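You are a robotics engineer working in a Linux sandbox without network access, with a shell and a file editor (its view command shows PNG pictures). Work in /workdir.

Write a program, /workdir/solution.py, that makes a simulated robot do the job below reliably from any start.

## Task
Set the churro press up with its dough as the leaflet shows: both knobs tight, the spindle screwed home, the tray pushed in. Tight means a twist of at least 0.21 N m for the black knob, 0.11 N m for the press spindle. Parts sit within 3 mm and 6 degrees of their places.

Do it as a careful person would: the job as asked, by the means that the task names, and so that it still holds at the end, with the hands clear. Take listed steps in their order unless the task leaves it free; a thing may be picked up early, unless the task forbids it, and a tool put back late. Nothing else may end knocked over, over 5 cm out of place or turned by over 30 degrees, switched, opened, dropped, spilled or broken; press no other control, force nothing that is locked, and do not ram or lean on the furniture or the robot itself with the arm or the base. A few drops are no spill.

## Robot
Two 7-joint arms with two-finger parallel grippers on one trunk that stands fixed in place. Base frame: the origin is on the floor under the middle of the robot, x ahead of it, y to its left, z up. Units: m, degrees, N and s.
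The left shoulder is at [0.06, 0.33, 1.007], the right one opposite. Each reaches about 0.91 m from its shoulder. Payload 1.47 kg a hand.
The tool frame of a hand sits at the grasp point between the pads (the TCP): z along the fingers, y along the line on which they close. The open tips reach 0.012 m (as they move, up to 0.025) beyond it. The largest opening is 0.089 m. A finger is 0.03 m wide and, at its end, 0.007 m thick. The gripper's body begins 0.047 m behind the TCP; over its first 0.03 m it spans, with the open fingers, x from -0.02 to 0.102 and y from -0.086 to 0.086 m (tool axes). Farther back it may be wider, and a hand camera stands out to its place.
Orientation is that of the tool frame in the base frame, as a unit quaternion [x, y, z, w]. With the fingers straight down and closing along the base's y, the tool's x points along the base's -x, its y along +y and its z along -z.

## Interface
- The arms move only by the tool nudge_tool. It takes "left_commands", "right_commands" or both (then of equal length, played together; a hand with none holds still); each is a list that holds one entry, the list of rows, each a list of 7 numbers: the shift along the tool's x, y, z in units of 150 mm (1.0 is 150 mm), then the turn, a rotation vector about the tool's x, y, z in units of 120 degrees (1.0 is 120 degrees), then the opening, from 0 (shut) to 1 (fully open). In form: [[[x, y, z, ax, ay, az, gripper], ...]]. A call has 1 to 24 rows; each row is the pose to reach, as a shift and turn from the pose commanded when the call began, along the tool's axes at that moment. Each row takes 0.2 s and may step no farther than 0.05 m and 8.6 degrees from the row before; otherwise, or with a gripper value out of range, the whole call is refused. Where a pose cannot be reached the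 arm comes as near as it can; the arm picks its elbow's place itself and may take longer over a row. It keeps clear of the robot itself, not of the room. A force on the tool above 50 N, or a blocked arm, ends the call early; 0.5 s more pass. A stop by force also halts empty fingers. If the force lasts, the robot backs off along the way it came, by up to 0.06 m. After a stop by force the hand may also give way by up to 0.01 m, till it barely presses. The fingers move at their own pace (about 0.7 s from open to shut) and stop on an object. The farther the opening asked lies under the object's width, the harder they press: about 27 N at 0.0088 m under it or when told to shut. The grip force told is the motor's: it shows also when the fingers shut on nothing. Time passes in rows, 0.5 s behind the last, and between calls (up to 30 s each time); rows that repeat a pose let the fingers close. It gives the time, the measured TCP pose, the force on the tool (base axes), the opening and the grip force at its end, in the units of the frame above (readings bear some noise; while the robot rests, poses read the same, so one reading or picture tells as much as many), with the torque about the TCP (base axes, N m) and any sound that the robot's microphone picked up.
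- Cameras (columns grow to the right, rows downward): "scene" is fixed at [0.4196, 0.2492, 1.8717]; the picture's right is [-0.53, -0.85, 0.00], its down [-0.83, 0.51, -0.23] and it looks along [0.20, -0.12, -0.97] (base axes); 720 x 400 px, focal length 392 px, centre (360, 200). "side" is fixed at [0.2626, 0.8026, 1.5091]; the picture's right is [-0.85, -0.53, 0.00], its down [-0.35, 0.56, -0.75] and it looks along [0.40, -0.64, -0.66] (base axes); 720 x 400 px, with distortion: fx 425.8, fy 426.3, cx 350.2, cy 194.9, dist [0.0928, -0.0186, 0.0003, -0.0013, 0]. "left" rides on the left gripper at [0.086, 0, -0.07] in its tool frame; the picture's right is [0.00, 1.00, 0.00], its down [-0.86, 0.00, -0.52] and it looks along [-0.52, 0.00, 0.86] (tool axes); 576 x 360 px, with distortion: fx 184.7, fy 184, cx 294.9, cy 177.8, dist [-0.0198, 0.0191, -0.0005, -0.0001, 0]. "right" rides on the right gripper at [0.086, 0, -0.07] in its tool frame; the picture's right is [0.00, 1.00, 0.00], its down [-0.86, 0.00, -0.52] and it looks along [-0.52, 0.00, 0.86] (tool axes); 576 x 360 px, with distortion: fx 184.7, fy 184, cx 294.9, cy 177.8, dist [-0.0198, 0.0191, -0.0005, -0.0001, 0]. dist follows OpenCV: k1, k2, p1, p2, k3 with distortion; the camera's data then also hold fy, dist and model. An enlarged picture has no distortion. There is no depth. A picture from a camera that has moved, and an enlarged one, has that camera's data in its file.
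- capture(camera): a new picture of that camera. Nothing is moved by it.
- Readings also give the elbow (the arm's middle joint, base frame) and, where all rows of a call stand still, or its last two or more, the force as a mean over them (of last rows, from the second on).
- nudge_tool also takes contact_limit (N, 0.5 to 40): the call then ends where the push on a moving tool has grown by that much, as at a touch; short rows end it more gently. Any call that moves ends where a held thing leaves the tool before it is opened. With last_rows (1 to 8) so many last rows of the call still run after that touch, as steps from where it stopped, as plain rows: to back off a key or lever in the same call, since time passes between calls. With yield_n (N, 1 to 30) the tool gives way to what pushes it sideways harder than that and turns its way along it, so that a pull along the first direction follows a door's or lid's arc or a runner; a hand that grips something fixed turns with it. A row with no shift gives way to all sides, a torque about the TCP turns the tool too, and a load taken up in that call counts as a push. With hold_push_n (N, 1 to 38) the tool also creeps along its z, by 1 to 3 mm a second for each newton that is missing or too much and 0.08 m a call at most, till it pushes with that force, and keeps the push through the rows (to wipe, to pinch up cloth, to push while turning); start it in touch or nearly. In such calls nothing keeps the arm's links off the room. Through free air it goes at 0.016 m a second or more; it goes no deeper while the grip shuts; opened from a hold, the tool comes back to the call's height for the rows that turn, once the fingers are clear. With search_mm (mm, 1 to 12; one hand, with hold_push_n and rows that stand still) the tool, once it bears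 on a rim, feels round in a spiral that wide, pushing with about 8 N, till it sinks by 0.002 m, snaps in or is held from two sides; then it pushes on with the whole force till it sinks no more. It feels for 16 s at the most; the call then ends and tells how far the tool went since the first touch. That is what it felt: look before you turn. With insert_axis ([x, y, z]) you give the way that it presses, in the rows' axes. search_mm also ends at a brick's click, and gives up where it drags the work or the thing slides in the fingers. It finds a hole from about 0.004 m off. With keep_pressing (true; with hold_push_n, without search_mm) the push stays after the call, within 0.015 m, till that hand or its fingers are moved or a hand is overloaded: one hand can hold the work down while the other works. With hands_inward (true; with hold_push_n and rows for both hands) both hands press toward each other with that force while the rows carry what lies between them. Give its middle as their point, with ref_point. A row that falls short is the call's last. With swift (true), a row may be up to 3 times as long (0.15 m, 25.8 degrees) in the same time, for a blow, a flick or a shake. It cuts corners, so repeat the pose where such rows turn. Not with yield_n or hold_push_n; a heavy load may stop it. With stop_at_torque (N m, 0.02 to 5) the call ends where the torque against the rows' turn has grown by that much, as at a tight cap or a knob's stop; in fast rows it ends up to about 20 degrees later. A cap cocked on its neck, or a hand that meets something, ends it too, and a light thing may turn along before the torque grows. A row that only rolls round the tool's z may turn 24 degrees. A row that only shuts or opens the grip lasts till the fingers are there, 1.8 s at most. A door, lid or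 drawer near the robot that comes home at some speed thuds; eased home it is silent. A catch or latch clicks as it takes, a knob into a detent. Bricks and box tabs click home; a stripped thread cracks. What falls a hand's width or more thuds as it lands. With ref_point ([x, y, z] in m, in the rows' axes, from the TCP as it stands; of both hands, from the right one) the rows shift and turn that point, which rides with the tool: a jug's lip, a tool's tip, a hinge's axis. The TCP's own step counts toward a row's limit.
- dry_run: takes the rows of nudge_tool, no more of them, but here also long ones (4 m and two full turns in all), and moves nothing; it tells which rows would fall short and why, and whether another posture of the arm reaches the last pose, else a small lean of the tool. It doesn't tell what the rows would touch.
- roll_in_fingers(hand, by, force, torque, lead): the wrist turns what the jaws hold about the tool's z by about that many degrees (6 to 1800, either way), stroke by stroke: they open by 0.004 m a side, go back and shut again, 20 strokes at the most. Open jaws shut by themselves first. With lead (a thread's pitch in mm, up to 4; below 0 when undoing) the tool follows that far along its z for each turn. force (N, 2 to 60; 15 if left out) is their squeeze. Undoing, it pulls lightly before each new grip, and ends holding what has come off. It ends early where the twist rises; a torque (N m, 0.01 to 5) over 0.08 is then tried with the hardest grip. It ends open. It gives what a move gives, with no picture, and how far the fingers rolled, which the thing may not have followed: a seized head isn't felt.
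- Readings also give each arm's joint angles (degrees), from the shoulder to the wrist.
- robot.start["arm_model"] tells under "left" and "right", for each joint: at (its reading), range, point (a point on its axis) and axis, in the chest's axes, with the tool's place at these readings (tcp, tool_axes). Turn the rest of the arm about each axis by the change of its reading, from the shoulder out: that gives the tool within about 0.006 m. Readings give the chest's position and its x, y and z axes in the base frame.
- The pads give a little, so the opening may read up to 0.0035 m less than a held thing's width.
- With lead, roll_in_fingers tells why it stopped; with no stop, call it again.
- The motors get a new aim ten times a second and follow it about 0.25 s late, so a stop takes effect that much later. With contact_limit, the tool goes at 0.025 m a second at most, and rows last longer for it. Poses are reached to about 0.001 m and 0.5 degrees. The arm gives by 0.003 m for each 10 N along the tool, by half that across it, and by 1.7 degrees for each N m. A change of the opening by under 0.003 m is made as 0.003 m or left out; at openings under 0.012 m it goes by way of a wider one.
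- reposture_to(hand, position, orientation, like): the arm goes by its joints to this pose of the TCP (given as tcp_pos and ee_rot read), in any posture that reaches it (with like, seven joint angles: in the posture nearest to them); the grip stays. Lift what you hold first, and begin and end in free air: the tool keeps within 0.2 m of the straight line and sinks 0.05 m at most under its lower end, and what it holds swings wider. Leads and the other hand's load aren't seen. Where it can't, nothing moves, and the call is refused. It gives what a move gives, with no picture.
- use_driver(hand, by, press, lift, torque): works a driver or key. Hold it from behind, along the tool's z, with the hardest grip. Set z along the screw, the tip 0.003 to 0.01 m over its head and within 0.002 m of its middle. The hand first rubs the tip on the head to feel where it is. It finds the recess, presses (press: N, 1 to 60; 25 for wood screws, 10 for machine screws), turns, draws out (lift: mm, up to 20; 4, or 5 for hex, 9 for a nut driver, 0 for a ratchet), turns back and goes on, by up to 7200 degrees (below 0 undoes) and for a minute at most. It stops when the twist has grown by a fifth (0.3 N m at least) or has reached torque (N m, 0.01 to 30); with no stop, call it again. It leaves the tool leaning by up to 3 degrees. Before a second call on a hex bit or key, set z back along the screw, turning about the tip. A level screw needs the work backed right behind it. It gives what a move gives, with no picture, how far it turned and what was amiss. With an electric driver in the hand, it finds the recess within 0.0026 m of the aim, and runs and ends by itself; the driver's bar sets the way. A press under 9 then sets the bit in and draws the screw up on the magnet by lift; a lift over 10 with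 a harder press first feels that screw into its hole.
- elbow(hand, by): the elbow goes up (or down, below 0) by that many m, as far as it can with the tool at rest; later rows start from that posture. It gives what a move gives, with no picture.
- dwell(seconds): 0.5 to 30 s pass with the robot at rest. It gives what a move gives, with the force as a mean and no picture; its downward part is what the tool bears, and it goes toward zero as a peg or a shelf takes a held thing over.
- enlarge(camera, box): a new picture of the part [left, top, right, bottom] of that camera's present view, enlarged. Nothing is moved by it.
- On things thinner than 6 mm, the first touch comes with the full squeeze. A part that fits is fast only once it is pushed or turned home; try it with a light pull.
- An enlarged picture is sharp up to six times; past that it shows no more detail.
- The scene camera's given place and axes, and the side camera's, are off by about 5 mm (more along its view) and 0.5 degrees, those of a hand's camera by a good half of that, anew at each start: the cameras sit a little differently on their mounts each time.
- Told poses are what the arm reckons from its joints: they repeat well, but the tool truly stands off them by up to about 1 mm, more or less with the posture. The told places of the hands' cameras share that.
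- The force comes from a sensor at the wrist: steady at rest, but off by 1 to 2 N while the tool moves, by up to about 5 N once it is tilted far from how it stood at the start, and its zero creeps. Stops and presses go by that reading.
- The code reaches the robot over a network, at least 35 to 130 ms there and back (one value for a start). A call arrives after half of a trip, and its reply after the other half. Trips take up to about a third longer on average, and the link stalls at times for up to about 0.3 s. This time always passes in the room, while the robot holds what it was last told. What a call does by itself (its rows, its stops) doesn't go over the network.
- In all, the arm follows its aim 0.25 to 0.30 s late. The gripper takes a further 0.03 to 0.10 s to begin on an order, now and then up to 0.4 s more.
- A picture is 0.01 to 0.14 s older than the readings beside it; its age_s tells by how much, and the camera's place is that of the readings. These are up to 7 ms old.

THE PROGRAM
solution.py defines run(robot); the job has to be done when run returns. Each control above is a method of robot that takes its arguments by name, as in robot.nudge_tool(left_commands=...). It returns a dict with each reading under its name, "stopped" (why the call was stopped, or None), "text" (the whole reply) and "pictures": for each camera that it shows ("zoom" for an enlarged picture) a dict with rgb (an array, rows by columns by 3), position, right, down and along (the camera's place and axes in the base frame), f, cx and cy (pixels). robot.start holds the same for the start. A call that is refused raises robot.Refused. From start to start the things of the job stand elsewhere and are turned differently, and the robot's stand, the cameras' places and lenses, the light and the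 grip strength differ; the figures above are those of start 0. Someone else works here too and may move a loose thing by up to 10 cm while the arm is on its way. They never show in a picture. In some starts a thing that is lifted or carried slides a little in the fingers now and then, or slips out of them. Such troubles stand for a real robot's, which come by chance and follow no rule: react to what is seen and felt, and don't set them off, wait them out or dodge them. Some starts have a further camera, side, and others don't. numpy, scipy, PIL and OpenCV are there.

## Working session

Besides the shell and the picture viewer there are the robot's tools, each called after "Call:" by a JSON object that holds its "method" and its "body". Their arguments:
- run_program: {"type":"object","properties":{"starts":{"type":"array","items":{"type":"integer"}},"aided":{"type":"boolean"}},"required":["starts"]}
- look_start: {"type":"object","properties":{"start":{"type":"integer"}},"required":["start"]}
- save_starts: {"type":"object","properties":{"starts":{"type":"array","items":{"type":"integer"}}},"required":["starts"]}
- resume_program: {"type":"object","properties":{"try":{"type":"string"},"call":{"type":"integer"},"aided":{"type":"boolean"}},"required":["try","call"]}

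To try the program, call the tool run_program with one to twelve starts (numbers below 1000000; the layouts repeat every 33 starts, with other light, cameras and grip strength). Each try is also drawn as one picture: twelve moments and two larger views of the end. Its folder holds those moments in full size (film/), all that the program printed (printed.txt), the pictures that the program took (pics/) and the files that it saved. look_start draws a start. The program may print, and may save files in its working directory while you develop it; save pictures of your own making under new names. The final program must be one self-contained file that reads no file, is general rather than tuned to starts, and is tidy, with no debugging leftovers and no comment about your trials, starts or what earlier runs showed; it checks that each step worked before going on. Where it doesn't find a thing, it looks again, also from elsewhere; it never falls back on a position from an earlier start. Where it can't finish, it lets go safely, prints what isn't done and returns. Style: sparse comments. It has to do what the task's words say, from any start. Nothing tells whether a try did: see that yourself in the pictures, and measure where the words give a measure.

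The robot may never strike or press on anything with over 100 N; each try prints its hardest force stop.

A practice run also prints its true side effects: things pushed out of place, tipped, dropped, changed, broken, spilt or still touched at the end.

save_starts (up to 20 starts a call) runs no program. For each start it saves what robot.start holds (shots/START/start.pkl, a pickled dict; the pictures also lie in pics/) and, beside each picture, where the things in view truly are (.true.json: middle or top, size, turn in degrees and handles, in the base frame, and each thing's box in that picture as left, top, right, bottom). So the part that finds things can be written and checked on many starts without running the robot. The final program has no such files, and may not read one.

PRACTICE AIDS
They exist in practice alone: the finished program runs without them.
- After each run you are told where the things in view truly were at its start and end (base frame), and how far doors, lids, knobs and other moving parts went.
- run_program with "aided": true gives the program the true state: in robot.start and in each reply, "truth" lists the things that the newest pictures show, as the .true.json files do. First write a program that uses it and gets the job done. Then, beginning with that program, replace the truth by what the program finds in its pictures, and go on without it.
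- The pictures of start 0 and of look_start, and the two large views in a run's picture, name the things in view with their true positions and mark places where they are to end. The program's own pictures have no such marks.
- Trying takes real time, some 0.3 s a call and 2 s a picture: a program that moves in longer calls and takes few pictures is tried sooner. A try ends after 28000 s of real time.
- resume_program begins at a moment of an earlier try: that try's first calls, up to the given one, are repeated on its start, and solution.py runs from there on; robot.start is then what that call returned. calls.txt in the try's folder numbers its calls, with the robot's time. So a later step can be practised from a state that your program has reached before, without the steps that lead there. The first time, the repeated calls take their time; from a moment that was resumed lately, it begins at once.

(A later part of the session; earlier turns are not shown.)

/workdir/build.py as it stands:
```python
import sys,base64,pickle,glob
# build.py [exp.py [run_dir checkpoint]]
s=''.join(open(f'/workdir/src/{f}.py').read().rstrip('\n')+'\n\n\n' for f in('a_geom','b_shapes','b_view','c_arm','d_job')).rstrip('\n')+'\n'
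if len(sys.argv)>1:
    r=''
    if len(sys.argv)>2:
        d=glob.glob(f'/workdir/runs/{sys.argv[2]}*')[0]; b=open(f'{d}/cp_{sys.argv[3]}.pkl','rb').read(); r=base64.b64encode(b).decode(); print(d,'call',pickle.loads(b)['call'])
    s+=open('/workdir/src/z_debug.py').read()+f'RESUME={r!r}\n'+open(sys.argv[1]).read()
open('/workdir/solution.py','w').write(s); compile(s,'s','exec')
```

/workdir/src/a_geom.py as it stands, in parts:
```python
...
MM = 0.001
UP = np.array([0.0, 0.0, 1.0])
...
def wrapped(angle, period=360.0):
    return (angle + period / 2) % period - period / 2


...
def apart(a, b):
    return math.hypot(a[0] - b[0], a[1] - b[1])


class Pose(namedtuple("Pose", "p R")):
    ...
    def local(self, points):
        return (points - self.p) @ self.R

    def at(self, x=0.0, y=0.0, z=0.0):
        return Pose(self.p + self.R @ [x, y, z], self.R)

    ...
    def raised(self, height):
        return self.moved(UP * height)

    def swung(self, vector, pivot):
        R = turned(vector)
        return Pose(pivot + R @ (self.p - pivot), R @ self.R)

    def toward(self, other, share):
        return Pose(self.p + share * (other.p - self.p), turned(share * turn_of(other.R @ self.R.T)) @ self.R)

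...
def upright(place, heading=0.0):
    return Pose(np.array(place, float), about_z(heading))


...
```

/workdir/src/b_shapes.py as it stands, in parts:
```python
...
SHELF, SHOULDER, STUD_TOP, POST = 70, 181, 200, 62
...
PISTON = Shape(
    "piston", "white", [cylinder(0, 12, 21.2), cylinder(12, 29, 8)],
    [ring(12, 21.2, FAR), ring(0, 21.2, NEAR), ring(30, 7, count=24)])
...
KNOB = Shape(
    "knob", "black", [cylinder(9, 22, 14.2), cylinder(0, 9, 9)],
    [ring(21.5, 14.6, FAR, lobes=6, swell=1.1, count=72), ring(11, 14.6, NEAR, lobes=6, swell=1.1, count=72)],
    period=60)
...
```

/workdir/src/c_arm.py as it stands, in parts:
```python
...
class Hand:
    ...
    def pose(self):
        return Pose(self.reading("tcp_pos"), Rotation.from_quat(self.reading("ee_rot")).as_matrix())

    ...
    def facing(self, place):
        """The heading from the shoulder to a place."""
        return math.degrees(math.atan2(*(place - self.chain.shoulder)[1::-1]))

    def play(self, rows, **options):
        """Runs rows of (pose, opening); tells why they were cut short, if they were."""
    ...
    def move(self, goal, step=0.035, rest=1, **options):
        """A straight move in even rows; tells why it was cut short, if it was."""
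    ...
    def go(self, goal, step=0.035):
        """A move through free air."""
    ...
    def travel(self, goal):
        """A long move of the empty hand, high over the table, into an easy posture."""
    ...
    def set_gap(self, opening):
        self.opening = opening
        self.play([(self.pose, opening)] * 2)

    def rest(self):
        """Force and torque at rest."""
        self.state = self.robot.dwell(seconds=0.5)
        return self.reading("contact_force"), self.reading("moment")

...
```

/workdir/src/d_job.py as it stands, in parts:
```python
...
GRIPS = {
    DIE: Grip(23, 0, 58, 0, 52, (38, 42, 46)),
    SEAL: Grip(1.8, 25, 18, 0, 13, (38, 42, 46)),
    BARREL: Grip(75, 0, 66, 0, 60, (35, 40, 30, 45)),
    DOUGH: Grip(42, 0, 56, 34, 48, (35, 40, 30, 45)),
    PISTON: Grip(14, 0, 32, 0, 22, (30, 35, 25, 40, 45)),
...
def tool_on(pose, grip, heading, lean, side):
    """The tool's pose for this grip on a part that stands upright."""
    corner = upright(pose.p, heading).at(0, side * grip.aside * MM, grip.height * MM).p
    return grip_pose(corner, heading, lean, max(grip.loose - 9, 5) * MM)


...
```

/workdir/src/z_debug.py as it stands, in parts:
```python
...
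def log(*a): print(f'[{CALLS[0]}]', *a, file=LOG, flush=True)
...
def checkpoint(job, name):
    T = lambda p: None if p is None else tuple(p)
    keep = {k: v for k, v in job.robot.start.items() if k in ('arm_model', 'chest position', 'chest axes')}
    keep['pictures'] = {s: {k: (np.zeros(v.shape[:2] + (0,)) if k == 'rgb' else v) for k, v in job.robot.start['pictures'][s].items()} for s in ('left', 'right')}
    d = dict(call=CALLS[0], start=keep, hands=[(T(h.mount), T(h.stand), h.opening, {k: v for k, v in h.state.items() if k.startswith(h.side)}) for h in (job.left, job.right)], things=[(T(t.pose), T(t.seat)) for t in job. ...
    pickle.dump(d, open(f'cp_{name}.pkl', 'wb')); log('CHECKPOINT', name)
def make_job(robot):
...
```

```bash
cd /workdir && cat runs/016*/log.txt | cut -c1-230
```

```text
[210] reposture_to r [ 545.6 -213.4 1010.6] F [ 0.2  0.2 -0.5] M [-0.02, 0.01, -0.01] gap 37.7 0.1 q [ 11 -16   3 141   2  20  -2]   
[212] nudge_tool r [ 641.5 -189.8  918.5] F [0.2 0.4 0. ] M [-0.05, 0.04, -0.03] gap 43.5 0.0 q [  9  12   3 126 -24   8  27]   
[213] nudge_tool r [ 641.4 -191.1  811.1] F [ 0.1  0.2 -0.5] M [-0.02, -0.03, -0.02] gap 43.5 0.0 q [ 26  28 -18 126 -35  -8  42]   
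[214] FIT f001_knob match 0.98 [ 642.94 -189.88  739.53] h7.5 t0.0 d [-0.07 -0.06 -0.14]
[215] nudge_tool r [ 641.  -189.7  795.7] F [ 0.2  0.5 -0.2] M [-0.06, 0.01, -0.05] gap 43.5 0.2 q [ 26  30 -18 125 -35 -11  42]   
[216] nudge_tool r [ 641.6 -189.9  772.9] F [ 0.1  0.4 -0.4] M [-0.05, -0.01, -0.03] gap 43.5 0.1 q [ 30  34 -22 124 -33 -14  42] {'contact_limit': 5}  
[217] FIT f002_knob match 0.77 [ 643.34 -189.79  739.36] h7.4 t0.0 d [ 0.4   0.1  -0.18]
[218] nudge_tool r [ 641.5 -189.9  772.7] F [ 0.1  0.5 -0.5] M [-0.07, -0.01, -0.04] gap 29.9 26.8 q [ 30  34 -22 124 -33 -14  42]   
[218] held [-17.6   -0.04  28.38] h-179.9 t145.0 heading 31.162220290821296 gap 0.0299 hand heading 7.365212614540752
[219] nudge_tool r [ 641.5 -190.   807.7] F [ 0.4  0.6 -1.1] M [-0.07, -0.01, -0.06] gap 29.9 27.0 q [ 26  28 -18 126 -34  -9  41]   
[220] FIT f003_knob match 0.95 [ 642.34 -189.46  772.92] h8.4 t0.1 d [-1.    0.43 -1.43]
[221] nudge_tool r [ 640.4 -189.6  999.9] F [ 0.3  0.9 -0.8] M [-0.13, -0.01, -0.09] gap 29.9 26.8 q [  5   4   9 122 -13  20  17]   
[222] nudge_tool r [728.7  59.9 998.2] F [ 0.   0.2 -0.4] M [-0.03, 0.02, 0.0] gap 29.9 26.6 q [  8  46  31  64  -4  44 -34]   
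[223] FIT f004_knob match 0.90 [729.64  62.24 964.41] h60.7 t0.3 d [0.7  1.33 0.98]
[224] nudge_tool r [730.6  59.8 983.1] F [ 0.   0.7 -0.3] M [-0.09, 0.0, -0.02] gap 29.9 26.8 q [  7  47  32  64  -4  43 -35]   
[225] FIT f005_stand match 0.81 [728.69 123.39 739.65] h1.1 t0.0 d [-0.33  0.06 -0.02]
[226] FIT f006_knob match 0.85 [730.72  62.09 947.69] h61.0 t0.3 d [-0.62 -0.19 -1.63]
[227] nudge_tool r [729.7  59.1 979.8] F [ 0.1  0.2 -0.7] M [0.0, -0.01, 0.01] gap 29.9 27.0 q [  7  47  32  64  -4  44 -35]   
[228] nudge_tool r [730.2  59.2 976.9] F [ 0.3  0.3 -0.7] M [-0.01, 0.03, 0.02] gap 29.9 27.2 q [  7  48  31  65  -4  43 -35]   
[228] CHECKPOINT kover
[228] HELD array([-0.02, -0.  ,  0.03]) array([-171.47,    0.23,  -53.88])
[229] nudge_tool r [729.9  58.7 970.5] F [ 0.1 -0.5 -0.2] M [0.09, 0.0, 0.03] gap 29.9 26.7 q [  7  48  31  66  -4  42 -35] {'contact_limit': 5} stopped in row 4 (right hand): the force on the tool changed by as much as was asked;
[229] missing -1.607686243699169
[230]   TRUTH [0.731, 0.06, 0.949] -29.0 0 [0.938, 0.961]
[231] nudge_tool r [728.6  60.7 970.4] F [ 3.   4.4 -1. ] M [-0.14, 0.11, -0.05] gap 29.9 26.8 q [ 39  44  -8  66 -19  43  45] {'stop_at_torque': 0.1}  
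[231] STROKE 0 None twist -0.08555217510888033 head 0.6904738690785166
[231]   TRUTH [0.731, 0.06, 0.949] -89.0 0 [0.938, 0.961]
[232] nudge_tool r [728.6  60.7 970.4] F [ 3.2  4.5 -3.1] M [-0.09, 0.02, -0.04] gap 29.9 26.8 q [ 39  44  -8  65 -19  43  45]   
[232] pull
[233] nudge_tool r [728.6  60.7 970.4] F [ 2.8  4.1 -1.2] M [-0.13, 0.1, -0.03] gap 29.9 26.7 q [ 39  44  -8  66 -19  43  45]   
[234] nudge_tool r [728.6  60.7 970.4] F [ 0.1  0.1 -0.4] M [-0.02, -0.01, -0.01] gap 38.0 0.1 q [ 39  44  -8  65 -19  43  45]   
[235] FIT f007_knob match 0.90 [730.08  61.34 936.99] h1.1 t0.5 d [0.26 0.63 1.92]
[235] knob [  0.18 -62.07 197.31] h0.0 t0.5
[236] nudge_tool r [729.1  57.5 970.1] F [ 0.1  0.2 -0.4] M [-0.01, 0.0, 0.0] gap 38.0 0.1 q [  7  47  31  66  -3  42 -36]   
[237] nudge_tool r [729.1  57.5 970.2] F [-0.1  0.1 -0.5] M [0.0, 0.0, 0.0] gap 29.9 26.5 q [  7  47  31  66  -3  42 -36]   
[238] nudge_tool r [727.5  60.6 970.2] F [ 2.4  4.  -0.2] M [-0.07, 0.08, -0.03] gap 29.9 26.4 q [ 40  44  -9  66 -19  43  44] {'stop_at_torque': 0.1}  
[238] STROKE 1 None twist -0.03866716362092862 head 0.9852508792229742
[238]   TRUTH [0.731, 0.06, 0.949] -149.0 0 [0.937, 0.96]
[239] nudge_tool r [727.   59.8 970.1] F [ 0.3  0.6 -1. ] M [-0.09, -0.04, -0.05] gap 38.0 0.0 q [ 40  44  -9  66 -19  43  44]   
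[240] FIT f008_knob match 0.88 [729.95  61.54 936.27] h0.7 t0.5 d [0.13 0.84 1.2 ]
[240] knob [  0.05 -61.87 196.59] h-0.4 t0.5
[241] nudge_tool r [729.7  58.2 970.5] F [ 0.2  0.3 -0.8] M [0.0, 0.0, -0.01] gap 38.0 0.1 q [  8  48  30  65  -3  42 -36]   
[242] nudge_tool r [729.6  58.3 970.4] F [-0.4  0.4 -0.6] M [-0.03, 0.0, -0.02] gap 29.9 27.3 q [  8  48  30  65  -3  42 -35]   
[243] nudge_tool r [728.5  60.5 969.7] F [ 2.6  1.9 -0.4] M [-0.01, 0.09, 0.0] gap 29.9 26.6 q [ 40  44  -9  66 -18  43  45] {'stop_at_torque': 0.1}  
[243] STROKE 2 None twist 0.019053455998922244 head 0.5397346839566239
[243]   TRUTH [0.731, 0.06, 0.949] 150.0 0 [0.937, 0.96]
[244] nudge_tool r [727.8  59.6 969.9] F [ 0.2  0.6 -0.3] M [-0.08, 0.01, -0.06] gap 38.0 0.0 q [ 40  44  -9  66 -18  43  45]   
[245] FIT f009_knob match 0.92 [729.95  61.3  936.44] h0.5 t0.7 d [0.13 0.6  1.37]
[245] knob [  0.05 -62.11 196.76] h-0.7 t0.7
[246] nudge_tool r [730.1  59.  970. ] F [ 0.   0.2 -0.4] M [-0.01, 0.0, -0.01] gap 38.0 0.0 q [  8  48  30  65  -2  43 -36]   
[247] nudge_tool r [730.   59.  969.8] F [-0.2 -0.2 -0.4] M [0.02, 0.0, 0.0] gap 29.9 26.7 q [  8  48  30  65  -2  43 -36]   
[248] nudge_tool r [729.1  60.5 969.7] F [ 3.2  1.5 -0.7] M [0.0, 0.05, 0.0] gap 30.4 26.5 q [ 40  44 -10  66 -17  43  44] {'stop_at_torque': 0.1}  
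[248] STROKE 3 None twist -7.141653455490358e-05 head 1.1209590344102196
[248]   TRUTH [0.731, 0.06, 0.948] 90.0 0 [0.937, 0.96]
[249] nudge_tool r [728.4  59.8 969.3] F [ 0.4  0.6 -0.4] M [-0.08, 0.03, -0.05] gap 38.0 0.2 q [ 40  44 -10  66 -17  43  43]   
[250] FIT f010_knob match 0.88 [730.13  61.33 936.14] h0.5 t0.5 d [0.31 0.63 1.07]
[250] knob [  0.23 -62.08 196.46] h-0.7 t0.5
[251] nudge_tool r [730.   58.7 969.9] F [-0.4 -0.1 -0.4] M [0.03, -0.04, -0.02] gap 38.0 0.1 q [  8  47  30  66  -2  42 -36]   
[252] nudge_tool r [729.9  58.5 969.9] F [-0.4  0.2 -0.5] M [-0.01, 0.0, -0.01] gap 29.9 26.4 q [  8  47  30  66  -2  42 -36]   
[253] nudge_tool r [728.6  60.6 969.6] F [ 2.6  2.  -0.3] M [0.03, 0.06, -0.01] gap 29.9 26.7 q [ 41  44 -10  67 -17  42  44] {'stop_at_torque': 0.1}  
[253] STROKE 4 None twist -0.0013240961090057613 head 0.6434779556173851
[253]   TRUTH [0.731, 0.06, 0.948] 30.0 0 [0.937, 0.96]
[254] nudge_tool r [727.6  59.8 969.5] F [ 0.5  0.4 -0.7] M [-0.06, 0.01, -0.05] gap 38.0 0.0 q [ 41  44 -11  67 -17  42  44]   
[255] FIT f011_knob match 0.90 [729.95  61.45 935.84] h0.5 t0.5 d [0.12 0.75 0.77]
[255] knob [  0.04 -61.96 196.16] h-0.7 t0.5
[256] nudge_tool r [730.8  57.9 969.8] F [ 0.2  0.4 -0.2] M [-0.04, 0.02, -0.02] gap 38.0 0.1 q [  8  47  29  65  -1  42 -36]   
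[257] nudge_tool r [730.   58.5 969.7] F [-1.   0.5 -0.1] M [-0.01, 0.04, 0.01] gap 30.4 26.8 q [  8  47  29  66  -1  42 -36]   
[258] nudge_tool r [728.1  60.5 969.3] F [ 0.1  2.9 -0.2] M [0.11, 0.18, -0.09] gap 30.4 27.4 q [ 41  44 -11  67 -17  41  44] {'stop_at_torque': 0.1}  
[258] STROKE 5 None twist -0.10286997079928455 head 0.9713840416471555
[258]   TRUTH [0.731, 0.06, 0.948] -30.0 0 [0.937, 0.96]
[259] nudge_tool r [728.5  59.7 969. ] F [ 0.2  0.9 -0.2] M [-0.14, 0.01, -0.09] gap 38.0 0.1 q [ 41  44 -11  66 -17  42  44]   
[260] FIT f012_knob match 0.88 [730.02  61.31 935.71] h0.2 t0.7 d [0.19 0.61 0.64]
[260] knob [  0.11 -62.09 196.03] h-0.9 t0.7
[261] nudge_tool r [729.6  58.8 969.1] F [ 0.   0.3 -0.3] M [-0.03, -0.01, -0.02] gap 38.0 0.0 q [  9  47  29  66  -1  42 -37]   
[262] nudge_tool r [729.9  58.7 969.2] F [ 1.  -0.2  0.1] M [-0.01, -0.01, -0.02] gap 29.9 26.8 q [  9  47  29  66  -1  42 -37]   
[263] nudge_tool r [728.9  60.4 968.8] F [ 4.2  2.6 -0.3] M [-0.03, 0.05, -0.01] gap 30.4 26.6 q [ 41  44 -11  67 -16  42  44] {'stop_at_torque': 0.1}  
[263] STROKE 6 None twist 0.006870811300471673 head 0.9027139628447856
[263]   TRUTH [0.731, 0.06, 0.948] -90.0 0 [0.936, 0.959]
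[264] nudge_tool r [729.   60.5 968.9] F [ 0.4  0.2 -0.2] M [-0.04, 0.06, -0.02] gap 38.0 0.0 q [ 41  44 -11  66 -16  42  44]   
[265] FIT f013_knob match 0.98 [730.07  61.31 935.83] h0.3 t0.6 d [0.25 0.61 0.76]
[265] knob [  0.17 -62.1  196.15] h-0.8 t0.6
[266] nudge_tool r [729.3  57.8 968.5] F [ 0.1  0.6 -0.8] M [-0.05, -0.02, -0.04] gap 38.0 0.0 q [  9  47  28  66  -1  43 -37]   
[267] nudge_tool r [729.   57.3 968.9] F [ 1.4 -0.2 -0.1] M [-0.04, 0.02, -0.01] gap 30.4 27.1 q [  9  47  28  66  -1  42 -37]   
[268] nudge_tool r [726.7  60.5 968.7] F [ 2.7  1.1 -0.4] M [0.09, -0.01, 0.01] gap 30.4 27.0 q [ 41  44 -11  66 -16  42  43] {'stop_at_torque': 0.1}  
[268] STROKE 7 None twist 0.01217780136568898 head 1.121163375280048
[268]   TRUTH [0.731, 0.06, 0.948] -150.0 0 [0.936, 0.959]
[269] nudge_tool r [726.3  59.9 968.4] F [ 0.2  0.2 -0.2] M [-0.03, 0.01, -0.03] gap 38.0 0.1 q [ 41  44 -11  66 -16  43  43]   
[270] FIT f014_knob match 0.90 [729.84  61.41 935.18] h0.5 t0.5 d [0.01 0.71 0.11]
[270] knob [ -0.06 -62.   195.5 ] h-0.7 t0.5
[271] nudge_tool r [730.   58.8 968.5] F [ 0.4 -0.2 -0.8] M [0.06, 0.03, 0.03] gap 38.0 0.1 q [  9  47  28  66  -1  42 -36]   
[272] nudge_tool r [729.8  58.8 968.8] F [ 0.2  0.1 -0.1] M [-0.01, 0.02, 0.01] gap 29.9 26.8 q [  9  47  28  66  -1  42 -36]   
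[273] nudge_tool r [729.   60.6 968.6] F [ 2.8  3.4 -0.6] M [-0.11, 0.08, -0.05] gap 29.9 27.0 q [ 42  44 -12  66 -16  43  44] {'stop_at_torque': 0.1}  
[273] STROKE 8 None twist -0.06290201885378745 head 0.294202635911887
[273]   TRUTH [0.731, 0.06, 0.947] 150.0 0 [0.936, 0.959]
[274] nudge_tool r [728.6  60.  968.4] F [ 0.3  0.4 -0.3] M [-0.07, 0.02, -0.04] gap 38.0 0.0 q [ 42  44 -12  66 -16  42  44]   
[275] FIT f015_knob match 0.90 [729.84  61.42 935.09] h-0.0 t0.5 d [0.02 0.72 0.02]
[275] knob [ -0.06 -61.98 195.42] h-1.1 t0.5
[276] nudge_tool r [729.8  58.6 968.3] F [-0.1  0.4 -0.3] M [-0.04, -0.01, -0.02] gap 38.0 0.0 q [  9  47  28  65   0  42 -37]   
[277] nudge_tool r [729.7  58.  968.6] F [-0.3 -2.6  1.7] M [-0.01, 0.04, 0.02] gap 30.4 26.7 q [  9  47  28  65   0  42 -37]   
[278] nudge_tool r [728.2  60.6 968.2] F [4.5 1.  0.9] M [0.09, -0.02, -0.02] gap 30.4 26.7 q [ 42  44 -12  67 -15  41  43] {'stop_at_torque': 0.1}  
[278] STROKE 9 None twist -0.04068867883343648 head 1.1150609093016612
[278]   TRUTH [0.731, 0.06, 0.947] 90.0 0 [0.936, 0.959]
[279] nudge_tool r [728.1  60.4 969.6] F [ 0.7  0.2 -0.4] M [-0.04, 0.05, -0.02] gap 38.0 0.0 q [ 42  44 -12  67 -15  41  43]   
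[280] FIT f016_knob match 0.85 [730.21  61.4  934.68] h0.6 t0.5 d [ 0.38  0.7  -0.39]
[280] knob [  0.3  -62.01 195.  ] h-0.5 t0.5
[281] nudge_tool r [729.2  57.6 966.4] F [-0.2  0.3 -0.4] M [-0.02, -0.04, -0.03] gap 38.0 0.0 q [ 10  46  27  67   0  41 -36]   
[282] nudge_tool r [729.3  57.9 966.7] F [ 0.6  0.6 -0.1] M [-0.08, -0.03, -0.04] gap 29.9 26.9 q [ 10  46  27  66   0  41 -36]   
[283] nudge_tool r [727.6  60.8 966.3] F [ 3.5  1.8 -0.7] M [-0.04, 0.01, -0.01] gap 29.9 27.0 q [ 42  44 -12  66 -15  42  43] {'stop_at_torque': 0.1}  
[283] STROKE 10 None twist 0.024280967555564845 head 0.6229126714409006
[283]   TRUTH [0.731, 0.06, 0.947] 31.0 0 [0.935, 0.958]
[284] nudge_tool r [727.   59.7 966.5] F [ 0.5  0.  -0.7] M [-0.02, 0.01, -0.01] gap 38.0 0.2 q [ 42  44 -12  66 -15  43  43]   
[285] FIT f017_knob match 0.88 [730.06  61.66 934.78] h0.8 t0.6 d [ 0.23  0.96 -0.29]
[285] knob [  0.16 -61.75 195.1 ] h-0.3 t0.6
[286] nudge_tool r [730.3  59.  967.6] F [ 0.  -0.1  0.2] M [-0.02, 0.03, 0.0] gap 38.0 0.1 q [  9  47  28  66   0  41 -37]   
[287] nudge_tool r [730.2  59.1 967.8] F [-0.1 -0.1  0.5] M [-0.03, 0.05, 0.04] gap 29.9 27.1 q [  9  47  28  66   0  41 -37]   
[288] nudge_tool r [729.2  60.5 967.2] F [ 3.8  2.7 -0.5] M [-0.15, 0.08, -0.01] gap 29.9 26.3 q [ 42  44 -13  66 -15  42  43] {'stop_at_torque': 0.1}  
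[288] STROKE 11 None twist -0.05072890484053058 head 0.6554471112884244
[288]   TRUTH [0.731, 0.06, 0.947] -30.0 0 [0.935, 0.958]
[289] nudge_tool r [729.2  60.6 967.3] F [ 0.2  0.2 -0.6] M [-0.05, -0.02, -0.03] gap 38.0 0.1 q [ 42  44 -13  66 -15  42  43]   
[290] FIT f018_knob match 0.92 [730.01  61.41 934.6 ] h0.6 t0.6 d [ 0.18  0.71 -0.47]
[290] knob [  0.11 -62.   194.92] h-0.5 t0.6
[291] nudge_tool r [728.9  57.4 967.3] F [ 0.1  0.5 -0.7] M [-0.02, 0.01, -0.02] gap 38.0 0.1 q [  9  47  27  66   1  42 -37]   
[292] nudge_tool r [729.2  57.2 967.5] F [ 0.8 -0.1 -0.2] M [0.01, 0.0, 0.0] gap 29.9 26.4 q [  9  47  27  66   1  42 -37]   
```

```bash
cd /workdir && cat > e7.py <<'EOF'
def twist(h,axis):
    f,m=h.rest()
    return (m+np.cross(h.pose.p-axis,f))[2]
def tru(h,name):
    h.move(h.pose,rest=0)
    for t in h.state.get('truth',[]) or []:
        if t['name']==name and t['centre'][2]>0.85: log('  TRUTH',t['centre'],t['yaw'],t['tilt'],t['foot_top_z'])
def run(robot):
    job=make_job(robot); h=job.right
    try:
        axis=h.stand.at(0,-POST*MM,0.2).p; first=h.pose
        for i in range(40):
            start=h.pose
            rows=[(start.swung(-UP*7.5*(k+1),axis).raised(-0.00003*(k+1)),0) for k in range(8)]
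            s=h.play([(start,0)]+rows,stop_at_torque=0.1)
            if s: break
            first=first.raised(-0.00022); end=h.pose
            h.play([(end,0.038)]+[(end.toward(first,(k+1)/8),0.038) for k in range(8)])
        log('STOP',i,'head',h.heading,twist(h,axis)); tru(h,'black knob'); checkpoint(job,'kstop')
        h.set_gap(0.038); log('open',twist(h,axis)); h.go(first); log('open',twist(h,axis)); h.set_gap(0); log('shut',twist(h,axis))
        start=h.pose
        for k in range(20):
            h.play([(start.swung(-UP*3*(k+1),axis),0)]); log('STEP',3*k+3,'head %.1f twist %.3f'%(h.heading,twist(h,axis)),h.state['text'][-0:0]); tru(h,'black knob')
        h.set_gap(0.038); log('open',twist(h,axis))
    except Exception: log(traceback.format_exc())
EOF
python3 build.py e7.py 016 kover
```

```text
/workdir/runs/016_start0 call 228
```

Call:
{"method": "resume_program", "body": {"try": "016_start0", "call": 292, "aided": true}}

```text
start 0: the program ran to its end; ended at 592 s after 119 calls; force stops 0; side effects: none; picture: runs/017_start0/film.png
truly, at the start (base frame, m): press stand middle [0.705, 0.122, 0.84], turned -89.0 degrees; star die middle [0.681, 0.407, 0.771], turned -95.0 degrees; barrel seal middle [0.686, 0.546, 0.742], turned -106.0 degrees; press barrel middle [0.558, 0.255, 0.79], turned -105.0 degrees; chilled dough middle [0.648, -0.345, 0.773], turned -51.0 degrees; press piston middle [0.549, 0.428, 0.755], turned -65.0 degrees; press yoke middle [0.819, -0.208, 0.753], turned -113.0 degrees; catch tray middle [0.659, -0.055, 0.75], turned -79.0 degrees; black knob middle [0.576, -0.218, 0.751], turned -83.0 degrees; black knob middle [0.644, -0.191, 0.751], turned -83.0 degrees; press spindle middle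 [0.673, 0.307, 0.796], turned -95.0 degrees; dough dish middle [0.648, -0.345, 0.743], turned -51.0 degrees
truly, at the end (base frame, m): press stand middle [0.705, 0.122, 0.84], turned -89.0 degrees; star die middle [0.731, 0.123, 0.811], turned -88.0 degrees; barrel seal middle [0.731, 0.122, 0.817], turned -133.0 degrees; press barrel middle [0.73, 0.123, 0.87], turned -98.0 degrees; press yoke middle [0.73, 0.122, 0.933], turned -90.0 degrees; catch tray middle [0.659, -0.055, 0.75], turned -79.0 degrees; black knob middle [0.576, -0.218, 0.751], turned -83.0 degrees; black knob middle [0.731, 0.06, 0.942], turned -58.0 degrees; press spindle middle [0.673, 0.306, 0.796], turned -95.0 degrees; parts block middle [0.677, 0.356, 0.755], turned -95.0 degrees; leaflet middle [0.983, 0.381, 0.873], turned -88.0 degrees
```

```bash
cd /workdir; grep -n -B4 STOP runs/017*/log.txt | cut -c1-330;  grep -E 'STOP|open|shut|STEP|TRUTH|heard|Error' runs/017*/log.txt | cut -c1-230
```

```text
48-[276] nudge_tool r [728.5  57.2 962.8] F [ 0.1 -0.1 -0.4] M [0.01, 0.02, 0.0] gap 38.0 0.0 q [  9  46  27  68   2  40 -38]   
49-[277] nudge_tool r [728.7  57.2 962.7] F [0.2 0.5 0.6] M [0.03, 0.01, -0.1] gap 30.4 26.7 q [ 10  45  25  69   1  38 -34] {'stop_at_torque': 0.1} stopped in row 3 (right hand): the torque grew by the amount asked; the commanded pose is now the measured one 
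50-[278] dwell l [ 470.7  499.6 1060.1] F [0.6 0.3 0.5] M [-0.07, 0.13, -0.02] gap 21.5 0.1 q [ -6 -25 -18 133   3  48 -26] {'seconds': 0.5}  
51-[278] dwell r [728.7  57.1 962.7] F [0.1 0.2 0.1] M [-0.03, 0.11, -0.15] gap 30.4 26.6 q [ 10  45  25  69   1  38 -34] {'seconds': 0.5}  
52:[278] STOP 24 head 57.407125086977146 -0.1498100846069654
[278] STOP 24 head 57.407125086977146 -0.1498100846069654
[281] open -0.031291486628089164
[283] open -0.031381776702920056
[285] shut 0.10325198670989238
[287] STEP 3 head 58.3 twist 0.076 
[290] STEP 6 head 55.3 twist 0.095 
[293] STEP 9 head 52.1 twist 0.325 
[296] STEP 12 head 49.3 twist 0.254 
[299] STEP 15 head 46.4 twist 0.407 
[302] STEP 18 head 43.6 twist 0.305 
[305] STEP 21 head 40.5 twist 0.246 
[308] STEP 24 head 37.5 twist 0.453 
[311] STEP 27 head 34.7 twist 0.484 
[314] STEP 30 head 31.7 twist 0.482 
[317] STEP 33 head 28.5 twist 0.356 
[320] STEP 36 head 25.2 twist 0.328 
[323] STEP 39 head 22.5 twist 0.256 
[326] STEP 42 head 19.6 twist 0.172 
[329] STEP 45 head 16.0 twist 0.060 
[332] STEP 48 head 13.4 twist 0.254 
[335] STEP 51 head 10.1 twist 0.184 
[338] STEP 54 head 7.3 twist 0.336 
[341] STEP 57 head 4.9 twist 0.281 
[344] STEP 60 head 1.4 twist 0.326 
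[347] open -0.030007812361348963
```

```bash
cd /workdir && grep -v 'dwell l' runs/017*/log.txt | sed -n '36,140p' | sed 's/q \[.*\] \+{/{/; s/q \[[^]]*\]//' | cut -c1-150; nproc
```

```text
[264] nudge_tool r [728.4  58.4 965.1] F [ 0.5  0.5 -0.7] M [-0.02, 0.02, 0.02] gap 38.0 0.1    
[265] nudge_tool r [727.2  60.8 963.9] F [ 3.3  1.6 -0.3] M [-0.13, 0.05, -0.05] gap 29.9 26.9 {'stop_at_torque': 0.1}  
[266] nudge_tool r [728.7  56.3 963.3] F [ 0.  -0.1 -0.4] M [0.04, 0.0, -0.01] gap 38.0 0.0    
[267] nudge_tool r [725.8  60.5 962.8] F [ 5.2  2.5 -0.6] M [-0.19, 0.07, -0.02] gap 30.4 26.3 {'stop_at_torque': 0.1}  
[268] nudge_tool r [728.1  57.1 962.7] F [ 0.2  0.  -0.4] M [0.01, 0.01, -0.01] gap 38.0 0.1    
[269] nudge_tool r [726.6  60.6 962.8] F [ 5.5  1.7 -0.6] M [-0.13, 0.07, 0.0] gap 29.9 27.4 {'stop_at_torque': 0.1}  
[270] nudge_tool r [727.8  57.6 963.1] F [ 0.5  0.4 -0.5] M [-0.03, 0.05, 0.0] gap 38.0 0.1    
[271] nudge_tool r [725.9  60.5 962.4] F [ 0.3 -0.4 -0.1] M [-0.05, 0.04, -0.01] gap 29.9 27.7 {'stop_at_torque': 0.1}  
[272] nudge_tool r [729.2  56.8 962.3] F [ 0.2  0.3 -0.9] M [0.0, 0.01, -0.02] gap 38.0 0.1    
[273] nudge_tool r [727.3  60.4 962.5] F [ 8.   4.1 -0.4] M [-0.05, 0.1, 0.0] gap 30.4 27.1 {'stop_at_torque': 0.1}  
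[274] nudge_tool r [727.4  57.9 961.9] F [ 0.1  0.  -0.3] M [0.02, 0.02, 0.01] gap 38.0 0.0    
[275] nudge_tool r [726.6  60.6 961.8] F [ 2.8 -0.6  0.1] M [-0.06, 0.23, 0.01] gap 30.4 26.9 {'stop_at_torque': 0.1}  
[276] nudge_tool r [728.5  57.2 962.8] F [ 0.1 -0.1 -0.4] M [0.01, 0.02, 0.0] gap 38.0 0.0    
[277] nudge_tool r [728.7  57.2 962.7] F [0.2 0.5 0.6] M [0.03, 0.01, -0.1] gap 30.4 26.7 {'stop_at_torque': 0.1} stopped in row 3 (right hand): the t
[278] dwell r [728.7  57.1 962.7] F [0.1 0.2 0.1] M [-0.03, 0.11, -0.15] gap 30.4 26.6 {'seconds': 0.5}  
[278] STOP 24 head 57.407125086977146 -0.1498100846069654
[279] nudge_tool r [728.7  57.1 962.7] F [-0.1  0.  -0.1] M [-0.01, 0.0, -0.01] gap 38.0 0.1    
[279] CHECKPOINT kstop
[280] nudge_tool r [728.7  57.1 962.7] F [-0.3  0.2 -0.2] M [-0.03, -0.02, -0.04] gap 38.0 0.1    
[281] dwell r [728.7  57.1 962.7] F [-0.3  0.   0. ] M [-0.01, -0.01, -0.03] gap 38.0 0.1 {'seconds': 0.5}  
[281] open -0.031291486628089164
[282] nudge_tool r [729.7  56.9 961.9] F [ 0.  -0.1 -0.4] M [0.01, -0.01, 0.0] gap 38.0 0.0    
[283] dwell r [729.6  56.9 962.1] F [-0.3  0.1 -0.4] M [0.0, -0.04, -0.03] gap 38.0 0.0 {'seconds': 0.5}  
[283] open -0.031381776702920056
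[284] nudge_tool r [729.2  57.  962.1] F [-1.6 -0.1 -0.1] M [-0.02, -0.06, 0.13] gap 30.4 26.4    
[285] dwell r [729.2  57.  962.1] F [-1.5  0.2 -0.1] M [-0.03, -0.01, 0.11] gap 30.4 26.9 {'seconds': 0.5}  
[285] shut 0.10325198670989238
[286] nudge_tool r [729.   57.6 962.1] F [-2.5  0.6 -0.4] M [0.02, -0.03, 0.21] gap 30.4 27.5    
[287] dwell r [729.   57.6 962.1] F [-3.5  0.4 -0.5] M [0.05, -0.04, 0.09] gap 30.4 26.5 {'seconds': 0.5}  
[287] STEP 3 head 58.3 twist 0.076 
[288] nudge_tool r [729.   57.6 962.1] F [-3.6  0.8 -0.2] M [-0.12, -0.01, 0.07] gap 30.4 27.4    
[289] nudge_tool r [728.8  57.7 962.1] F [-0.2  2.8 -0.3] M [0.04, -0.07, 0.28] gap 30.4 26.8    
[290] dwell r [728.8  57.7 962.1] F [-0.5  2.8 -0.4] M [0.13, 0.04, 0.1] gap 30.4 26.7 {'seconds': 0.5}  
[290] STEP 6 head 55.3 twist 0.095 
[291] nudge_tool r [728.8  57.7 962.1] F [ 0.2  3.  -0.5] M [0.17, -0.06, 0.19] gap 30.4 27.1    
[292] nudge_tool r [728.5  57.6 962.1] F [ 0.6  3.2 -0.3] M [-0.05, 0.04, 0.27] gap 30.4 27.0    
[293] dwell r [728.5  57.6 962.1] F [-0.2  2.8 -0.2] M [0.01, 0.0, 0.33] gap 30.4 27.3 {'seconds': 0.5}  
[293] STEP 9 head 52.1 twist 0.325 
[294] nudge_tool r [728.5  57.6 962.1] F [ 0.9  3.6 -0.2] M [0.15, -0.05, 0.24] gap 30.4 27.1    
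[295] nudge_tool r [728.3  57.5 962.1] F [ 0.5  3.3 -0.9] M [0.2, 0.0, 0.39] gap 30.4 26.9    
[296] dwell r [728.3  57.5 962.2] F [-0.4  2.8 -1. ] M [0.06, 0.04, 0.26] gap 30.4 26.7 {'seconds': 0.5}  
[296] STEP 12 head 49.3 twist 0.254 
[297] nudge_tool r [728.3  57.5 962.2] F [ 1.6  3.7 -0.9] M [0.33, -0.01, 0.21] gap 30.4 26.8    
[298] nudge_tool r [728.   57.5 962.1] F [ 1.6  5.3 -0.2] M [-0.12, 0.04, 0.34] gap 29.9 26.6    
[299] dwell r [728.   57.5 962.1] F [ 1.7  4.9 -0.3] M [0.16, -0.08, 0.41] gap 29.9 27.3 {'seconds': 0.5}  
[299] STEP 15 head 46.4 twist 0.407 
[300] nudge_tool r [727.9  57.5 962.1] F [ 2.   5.4 -0.3] M [0.02, -0.05, 0.28] gap 29.9 26.9    
[301] nudge_tool r [727.8  57.6 962.1] F [0.4 4.9 0. ] M [0.06, 0.02, 0.44] gap 29.9 26.8    
[302] dwell r [727.8  57.6 962.1] F [2.  5.9 0.1] M [0.09, 0.04, 0.31] gap 29.9 26.6 {'seconds': 0.5}  
[302] STEP 18 head 43.6 twist 0.305 
[303] nudge_tool r [727.8  57.6 962.1] F [-0.2  4.7  0. ] M [-0.08, 0.19, 0.26] gap 29.9 27.3    
[304] nudge_tool r [727.4  57.7 962.1] F [ 0.6  5.  -0.2] M [-0.02, 0.17, 0.38] gap 30.4 27.0    
[305] dwell r [727.4  57.7 962.1] F [-0.9  4.3 -0.2] M [0.17, 0.09, 0.26] gap 30.4 26.9 {'seconds': 0.5}  
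[305] STEP 21 head 40.5 twist 0.246 
[306] nudge_tool r [727.4  57.7 962.1] F [ 0.2  5.1 -0.3] M [0.19, 0.03, 0.14] gap 30.4 27.3    
[307] nudge_tool r [727.2  57.9 962.1] F [ 0.7  4.9 -0.2] M [0.13, 0.06, 0.52] gap 30.4 27.0    
[308] dwell r [727.2  57.9 962.1] F [ 1.9  5.2 -0.3] M [0.34, 0.07, 0.46] gap 30.4 26.2 {'seconds': 0.5}  
[308] STEP 24 head 37.5 twist 0.453 
[309] nudge_tool r [727.2  57.9 962.1] F [ 1.7  5.7 -0.4] M [0.24, 0.01, 0.35] gap 30.4 26.8    
[310] nudge_tool r [727.   58.  962.1] F [-1.7  4.2 -0.2] M [-0.19, 0.11, 0.52] gap 30.4 26.5    
[311] dwell r [727.   58.  962.1] F [-0.3  5.1 -0.2] M [0.0, 0.19, 0.5] gap 30.4 27.2 {'seconds': 0.5}  
[311] STEP 27 head 34.7 twist 0.484 
[312] nudge_tool r [726.9  58.  962.1] F [-0.9  4.3 -0.2] M [0.01, 0.22, 0.46] gap 30.4 27.2    
[313] nudge_tool r [726.6  57.8 962.1] F [-1.4  4.4 -0.5] M [0.02, 0.09, 0.57] gap 30.7 27.0    
[314] dwell r [726.6  57.9 962.1] F [-1.4  4.1 -0.4] M [0.12, 0.02, 0.5] gap 30.7 26.8 {'seconds': 0.5}  
[314] STEP 30 head 31.7 twist 0.482 
[315] nudge_tool r [726.5  57.9 962.1] F [ 0.2  5.1 -0.2] M [0.34, 0.13, 0.52] gap 30.7 26.9    
[316] nudge_tool r [726.9  58.5 962. ] F [-3.6  2.9 -0.2] M [0.31, 0.11, 0.57] gap 30.7 27.1    
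[317] dwell r [726.8  58.5 962. ] F [-5.1  3.1 -0.2] M [-0.02, 0.12, 0.38] gap 30.7 27.3 {'seconds': 0.5}  
[317] STEP 33 head 28.5 twist 0.356 
[318] nudge_tool r [726.8  58.5 962. ] F [-4.5  3.4  0. ] M [0.08, 0.22, 0.23] gap 30.7 26.6    
[319] nudge_tool r [726.7  58.6 961.9] F [-2.5  3.7 -0.3] M [-0.02, 0.1, 0.63] gap 31.3 26.6    
[320] dwell r [726.7  58.6 961.9] F [-2.9  4.3 -0.2] M [-0.16, 0.2, 0.35] gap 31.3 26.6 {'seconds': 0.5}  
[320] STEP 36 head 25.2 twist 0.328 
[321] nudge_tool r [726.6  58.6 961.9] F [-3.8  3.6 -0.3] M [0.24, 0.06, 0.31] gap 31.3 26.7    
[322] nudge_tool r [726.4  58.7 961.8] F [-3.3  4.1 -0.4] M [0.17, 0.09, 0.46] gap 31.6 27.1    
[323] dwell r [726.4  58.7 961.8] F [-2.   5.3 -0.4] M [-0.1, 0.21, 0.28] gap 31.6 27.0 {'seconds': 0.5}  
[323] STEP 39 head 22.5 twist 0.256 
[324] nudge_tool r [726.4  58.8 961.8] F [-4.6  3.6 -0.4] M [0.17, 0.19, 0.22] gap 31.6 27.2    
[325] nudge_tool r [725.9  58.8 961.9] F [-1.   5.3 -0.2] M [0.19, 0.1, 0.54] gap 31.6 26.8    
[326] dwell r [725.9  58.8 961.9] F [-3.4  4.8 -0.4] M [0.09, 0.15, 0.2] gap 31.6 26.8 {'seconds': 0.5}  
[326] STEP 42 head 19.6 twist 0.172 
[327] nudge_tool r [725.9  58.8 961.9] F [-1.   6.6 -0.5] M [0.12, -0.06, 0.25] gap 31.6 26.8    
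[328] nudge_tool r [725.9  59.1 961.9] F [-3.5  4.5 -0.2] M [0.23, 0.18, 0.48] gap 31.9 27.3    
[329] dwell r [725.9  59.2 961.9] F [-4.3  5.2 -0.3] M [-0.15, 0.24, 0.09] gap 31.9 26.1 {'seconds': 0.5}  
[329] STEP 45 head 16.0 twist 0.060 
[330] nudge_tool r [725.9  59.2 961.9] F [-2.7  5.8 -0.3] M [-0.05, 0.08, 0.22] gap 31.9 27.0    
[331] nudge_tool r [726.4  59.5 961.8] F [-2.1  6.1 -0.1] M [-0.1, 0.19, 0.23] gap 31.9 27.0    
[332] dwell r [726.3  59.5 961.8] F [-2.2  6.1 -0.2] M [0.23, 0.03, 0.28] gap 31.9 27.0 {'seconds': 0.5}  
[332] STEP 48 head 13.4 twist 0.254 
[333] nudge_tool r [726.3  59.4 961.8] F [-1.2  6.7 -0.2] M [0.23, 0.06, 0.35] gap 31.9 27.4    
[334] nudge_tool r [725.6  59.6 961.9] F [-3.4  6.3 -1. ] M [-0.07, 0.21, 0.31] gap 31.6 26.8    
[335] dwell r [725.5  59.6 961.9] F [-2.5  7.1 -1.5] M [0.03, 0.19, 0.22] gap 31.6 27.2 {'seconds': 0.5}  
[335] STEP 51 head 10.1 twist 0.184 
[336] nudge_tool r [725.5  59.7 961.9] F [-5.   5.5 -0.6] M [0.13, 0.28, 0.04] gap 31.6 26.7    
[337] nudge_tool r [725.5  59.9 961.9] F [-3.2  6.5 -1.1] M [0.14, 0.13, 0.38] gap 31.6 26.6    
[338] dwell r [725.5  59.9 961.9] F [-2.7  6.9 -1.3] M [0.17, 0.13, 0.37] gap 31.6 26.7 {'seconds': 0.5}  
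[338] STEP 54 head 7.3 twist 0.336 
[339] nudge_tool r [725.5  59.9 961.9] F [-1.7  7.9 -1.5] M [-0.13, 0.29, -0.11] gap 31.6 27.2    
[340] nudge_tool r [725.9  60.1 961.9] F [-4.4  5.9 -1.2] M [0.18, 0.22, 0.45] gap 31.6 27.4    
[341] dwell r [725.9  60.1 961.9] F [-5.1  5.6 -0.7] M [0.27, 0.23, 0.31] gap 31.6 26.7 {'seconds': 0.5}  
[341] STEP 57 head 4.9 twist 0.281 
[342] nudge_tool r [725.9  60.1 961.9] F [-2.6  7.8 -1.3] M [0.02, 0.14, 0.32] gap 31.6 26.3    
[343] nudge_tool r [725.4  60.4 962.2] F [-4.3  7.2 -1.7] M [0.21, 0.11, 0.51] gap 31.3 26.8    
[344] dwell r [725.3  60.5 962.2] F [-5.8  6.3 -1.2] M [0.37, 0.14, 0.36] gap 31.3 26.7 {'seconds': 0.5}  
2
```

```bash
cd /workdir && cat > e8.py <<'EOF'
def run(robot):
    job=make_job(robot); T=robot.start['truth']; R=job.robot
    def items(n): return [t for t in T if t['name']==n]
    def grab(h,t,shape):
        g=GRIPS[shape]; pose=upright([*t['centre'][:2],t['foot_top_z'][0]],t['yaw']+90)
        head=h.facing(pose.p); head+=wrapped(pose.heading-head,60)*(shape is KNOB)
        goal=tool_on(pose,g,head,40,1); h.opening=g.wide*MM
        h.travel(goal.raised(0.2)); h.go(goal.raised(0.04)); h.move(goal,step=0.01); h.set_gap(0); h.go(h.pose.raised(0.1))
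    def rel(h,name):
        r=R.enlarge(camera=h.side,box=[200,100,400,225])
        c=[h.pose.local(np.array(t['centre']))/MM for t in r['truth'] if t['name']==name and apart(t['centre'],h.pose.p)<0.04 and t['centre'][2]>0.8]
        return c and c[0].round(0)
    try:
        out=[]
        for (n,shape),k in zip((('press piston',PISTON),),items('black knob')):
            L,Q=job.left,job.right
            grab(L,items(n)[0],shape); grab(Q,k,KNOB)
            out+=[(L.gap,Q.gap),rel(L,n),rel(Q,'black knob')]; lost={}
            for i in range(8):
                rows=[[-0.1*np.sin(np.pi*(j+1)/8)**2*-np.sin(np.radians(40))/0.15,0,-0.1*np.sin(np.pi*(j+1)/8)**2*np.cos(np.radians(40))/0.15,0,0,0,0] for j in range(24)]
                s=R.nudge_tool(left_commands=[rows],right_commands=[rows]); L.state=Q.state=s
                for h in (L,Q):
                    if h.gap<0.004 and h.side not in lost: lost[h.side]=i
            out+=[lost,rel(L,n),rel(Q,'black knob')]
        log('RES',out)
    except Exception: log('RES',traceback.format_exc()[-300:])
EOF
python3 build.py e8.py
```

```text
(no output)
```

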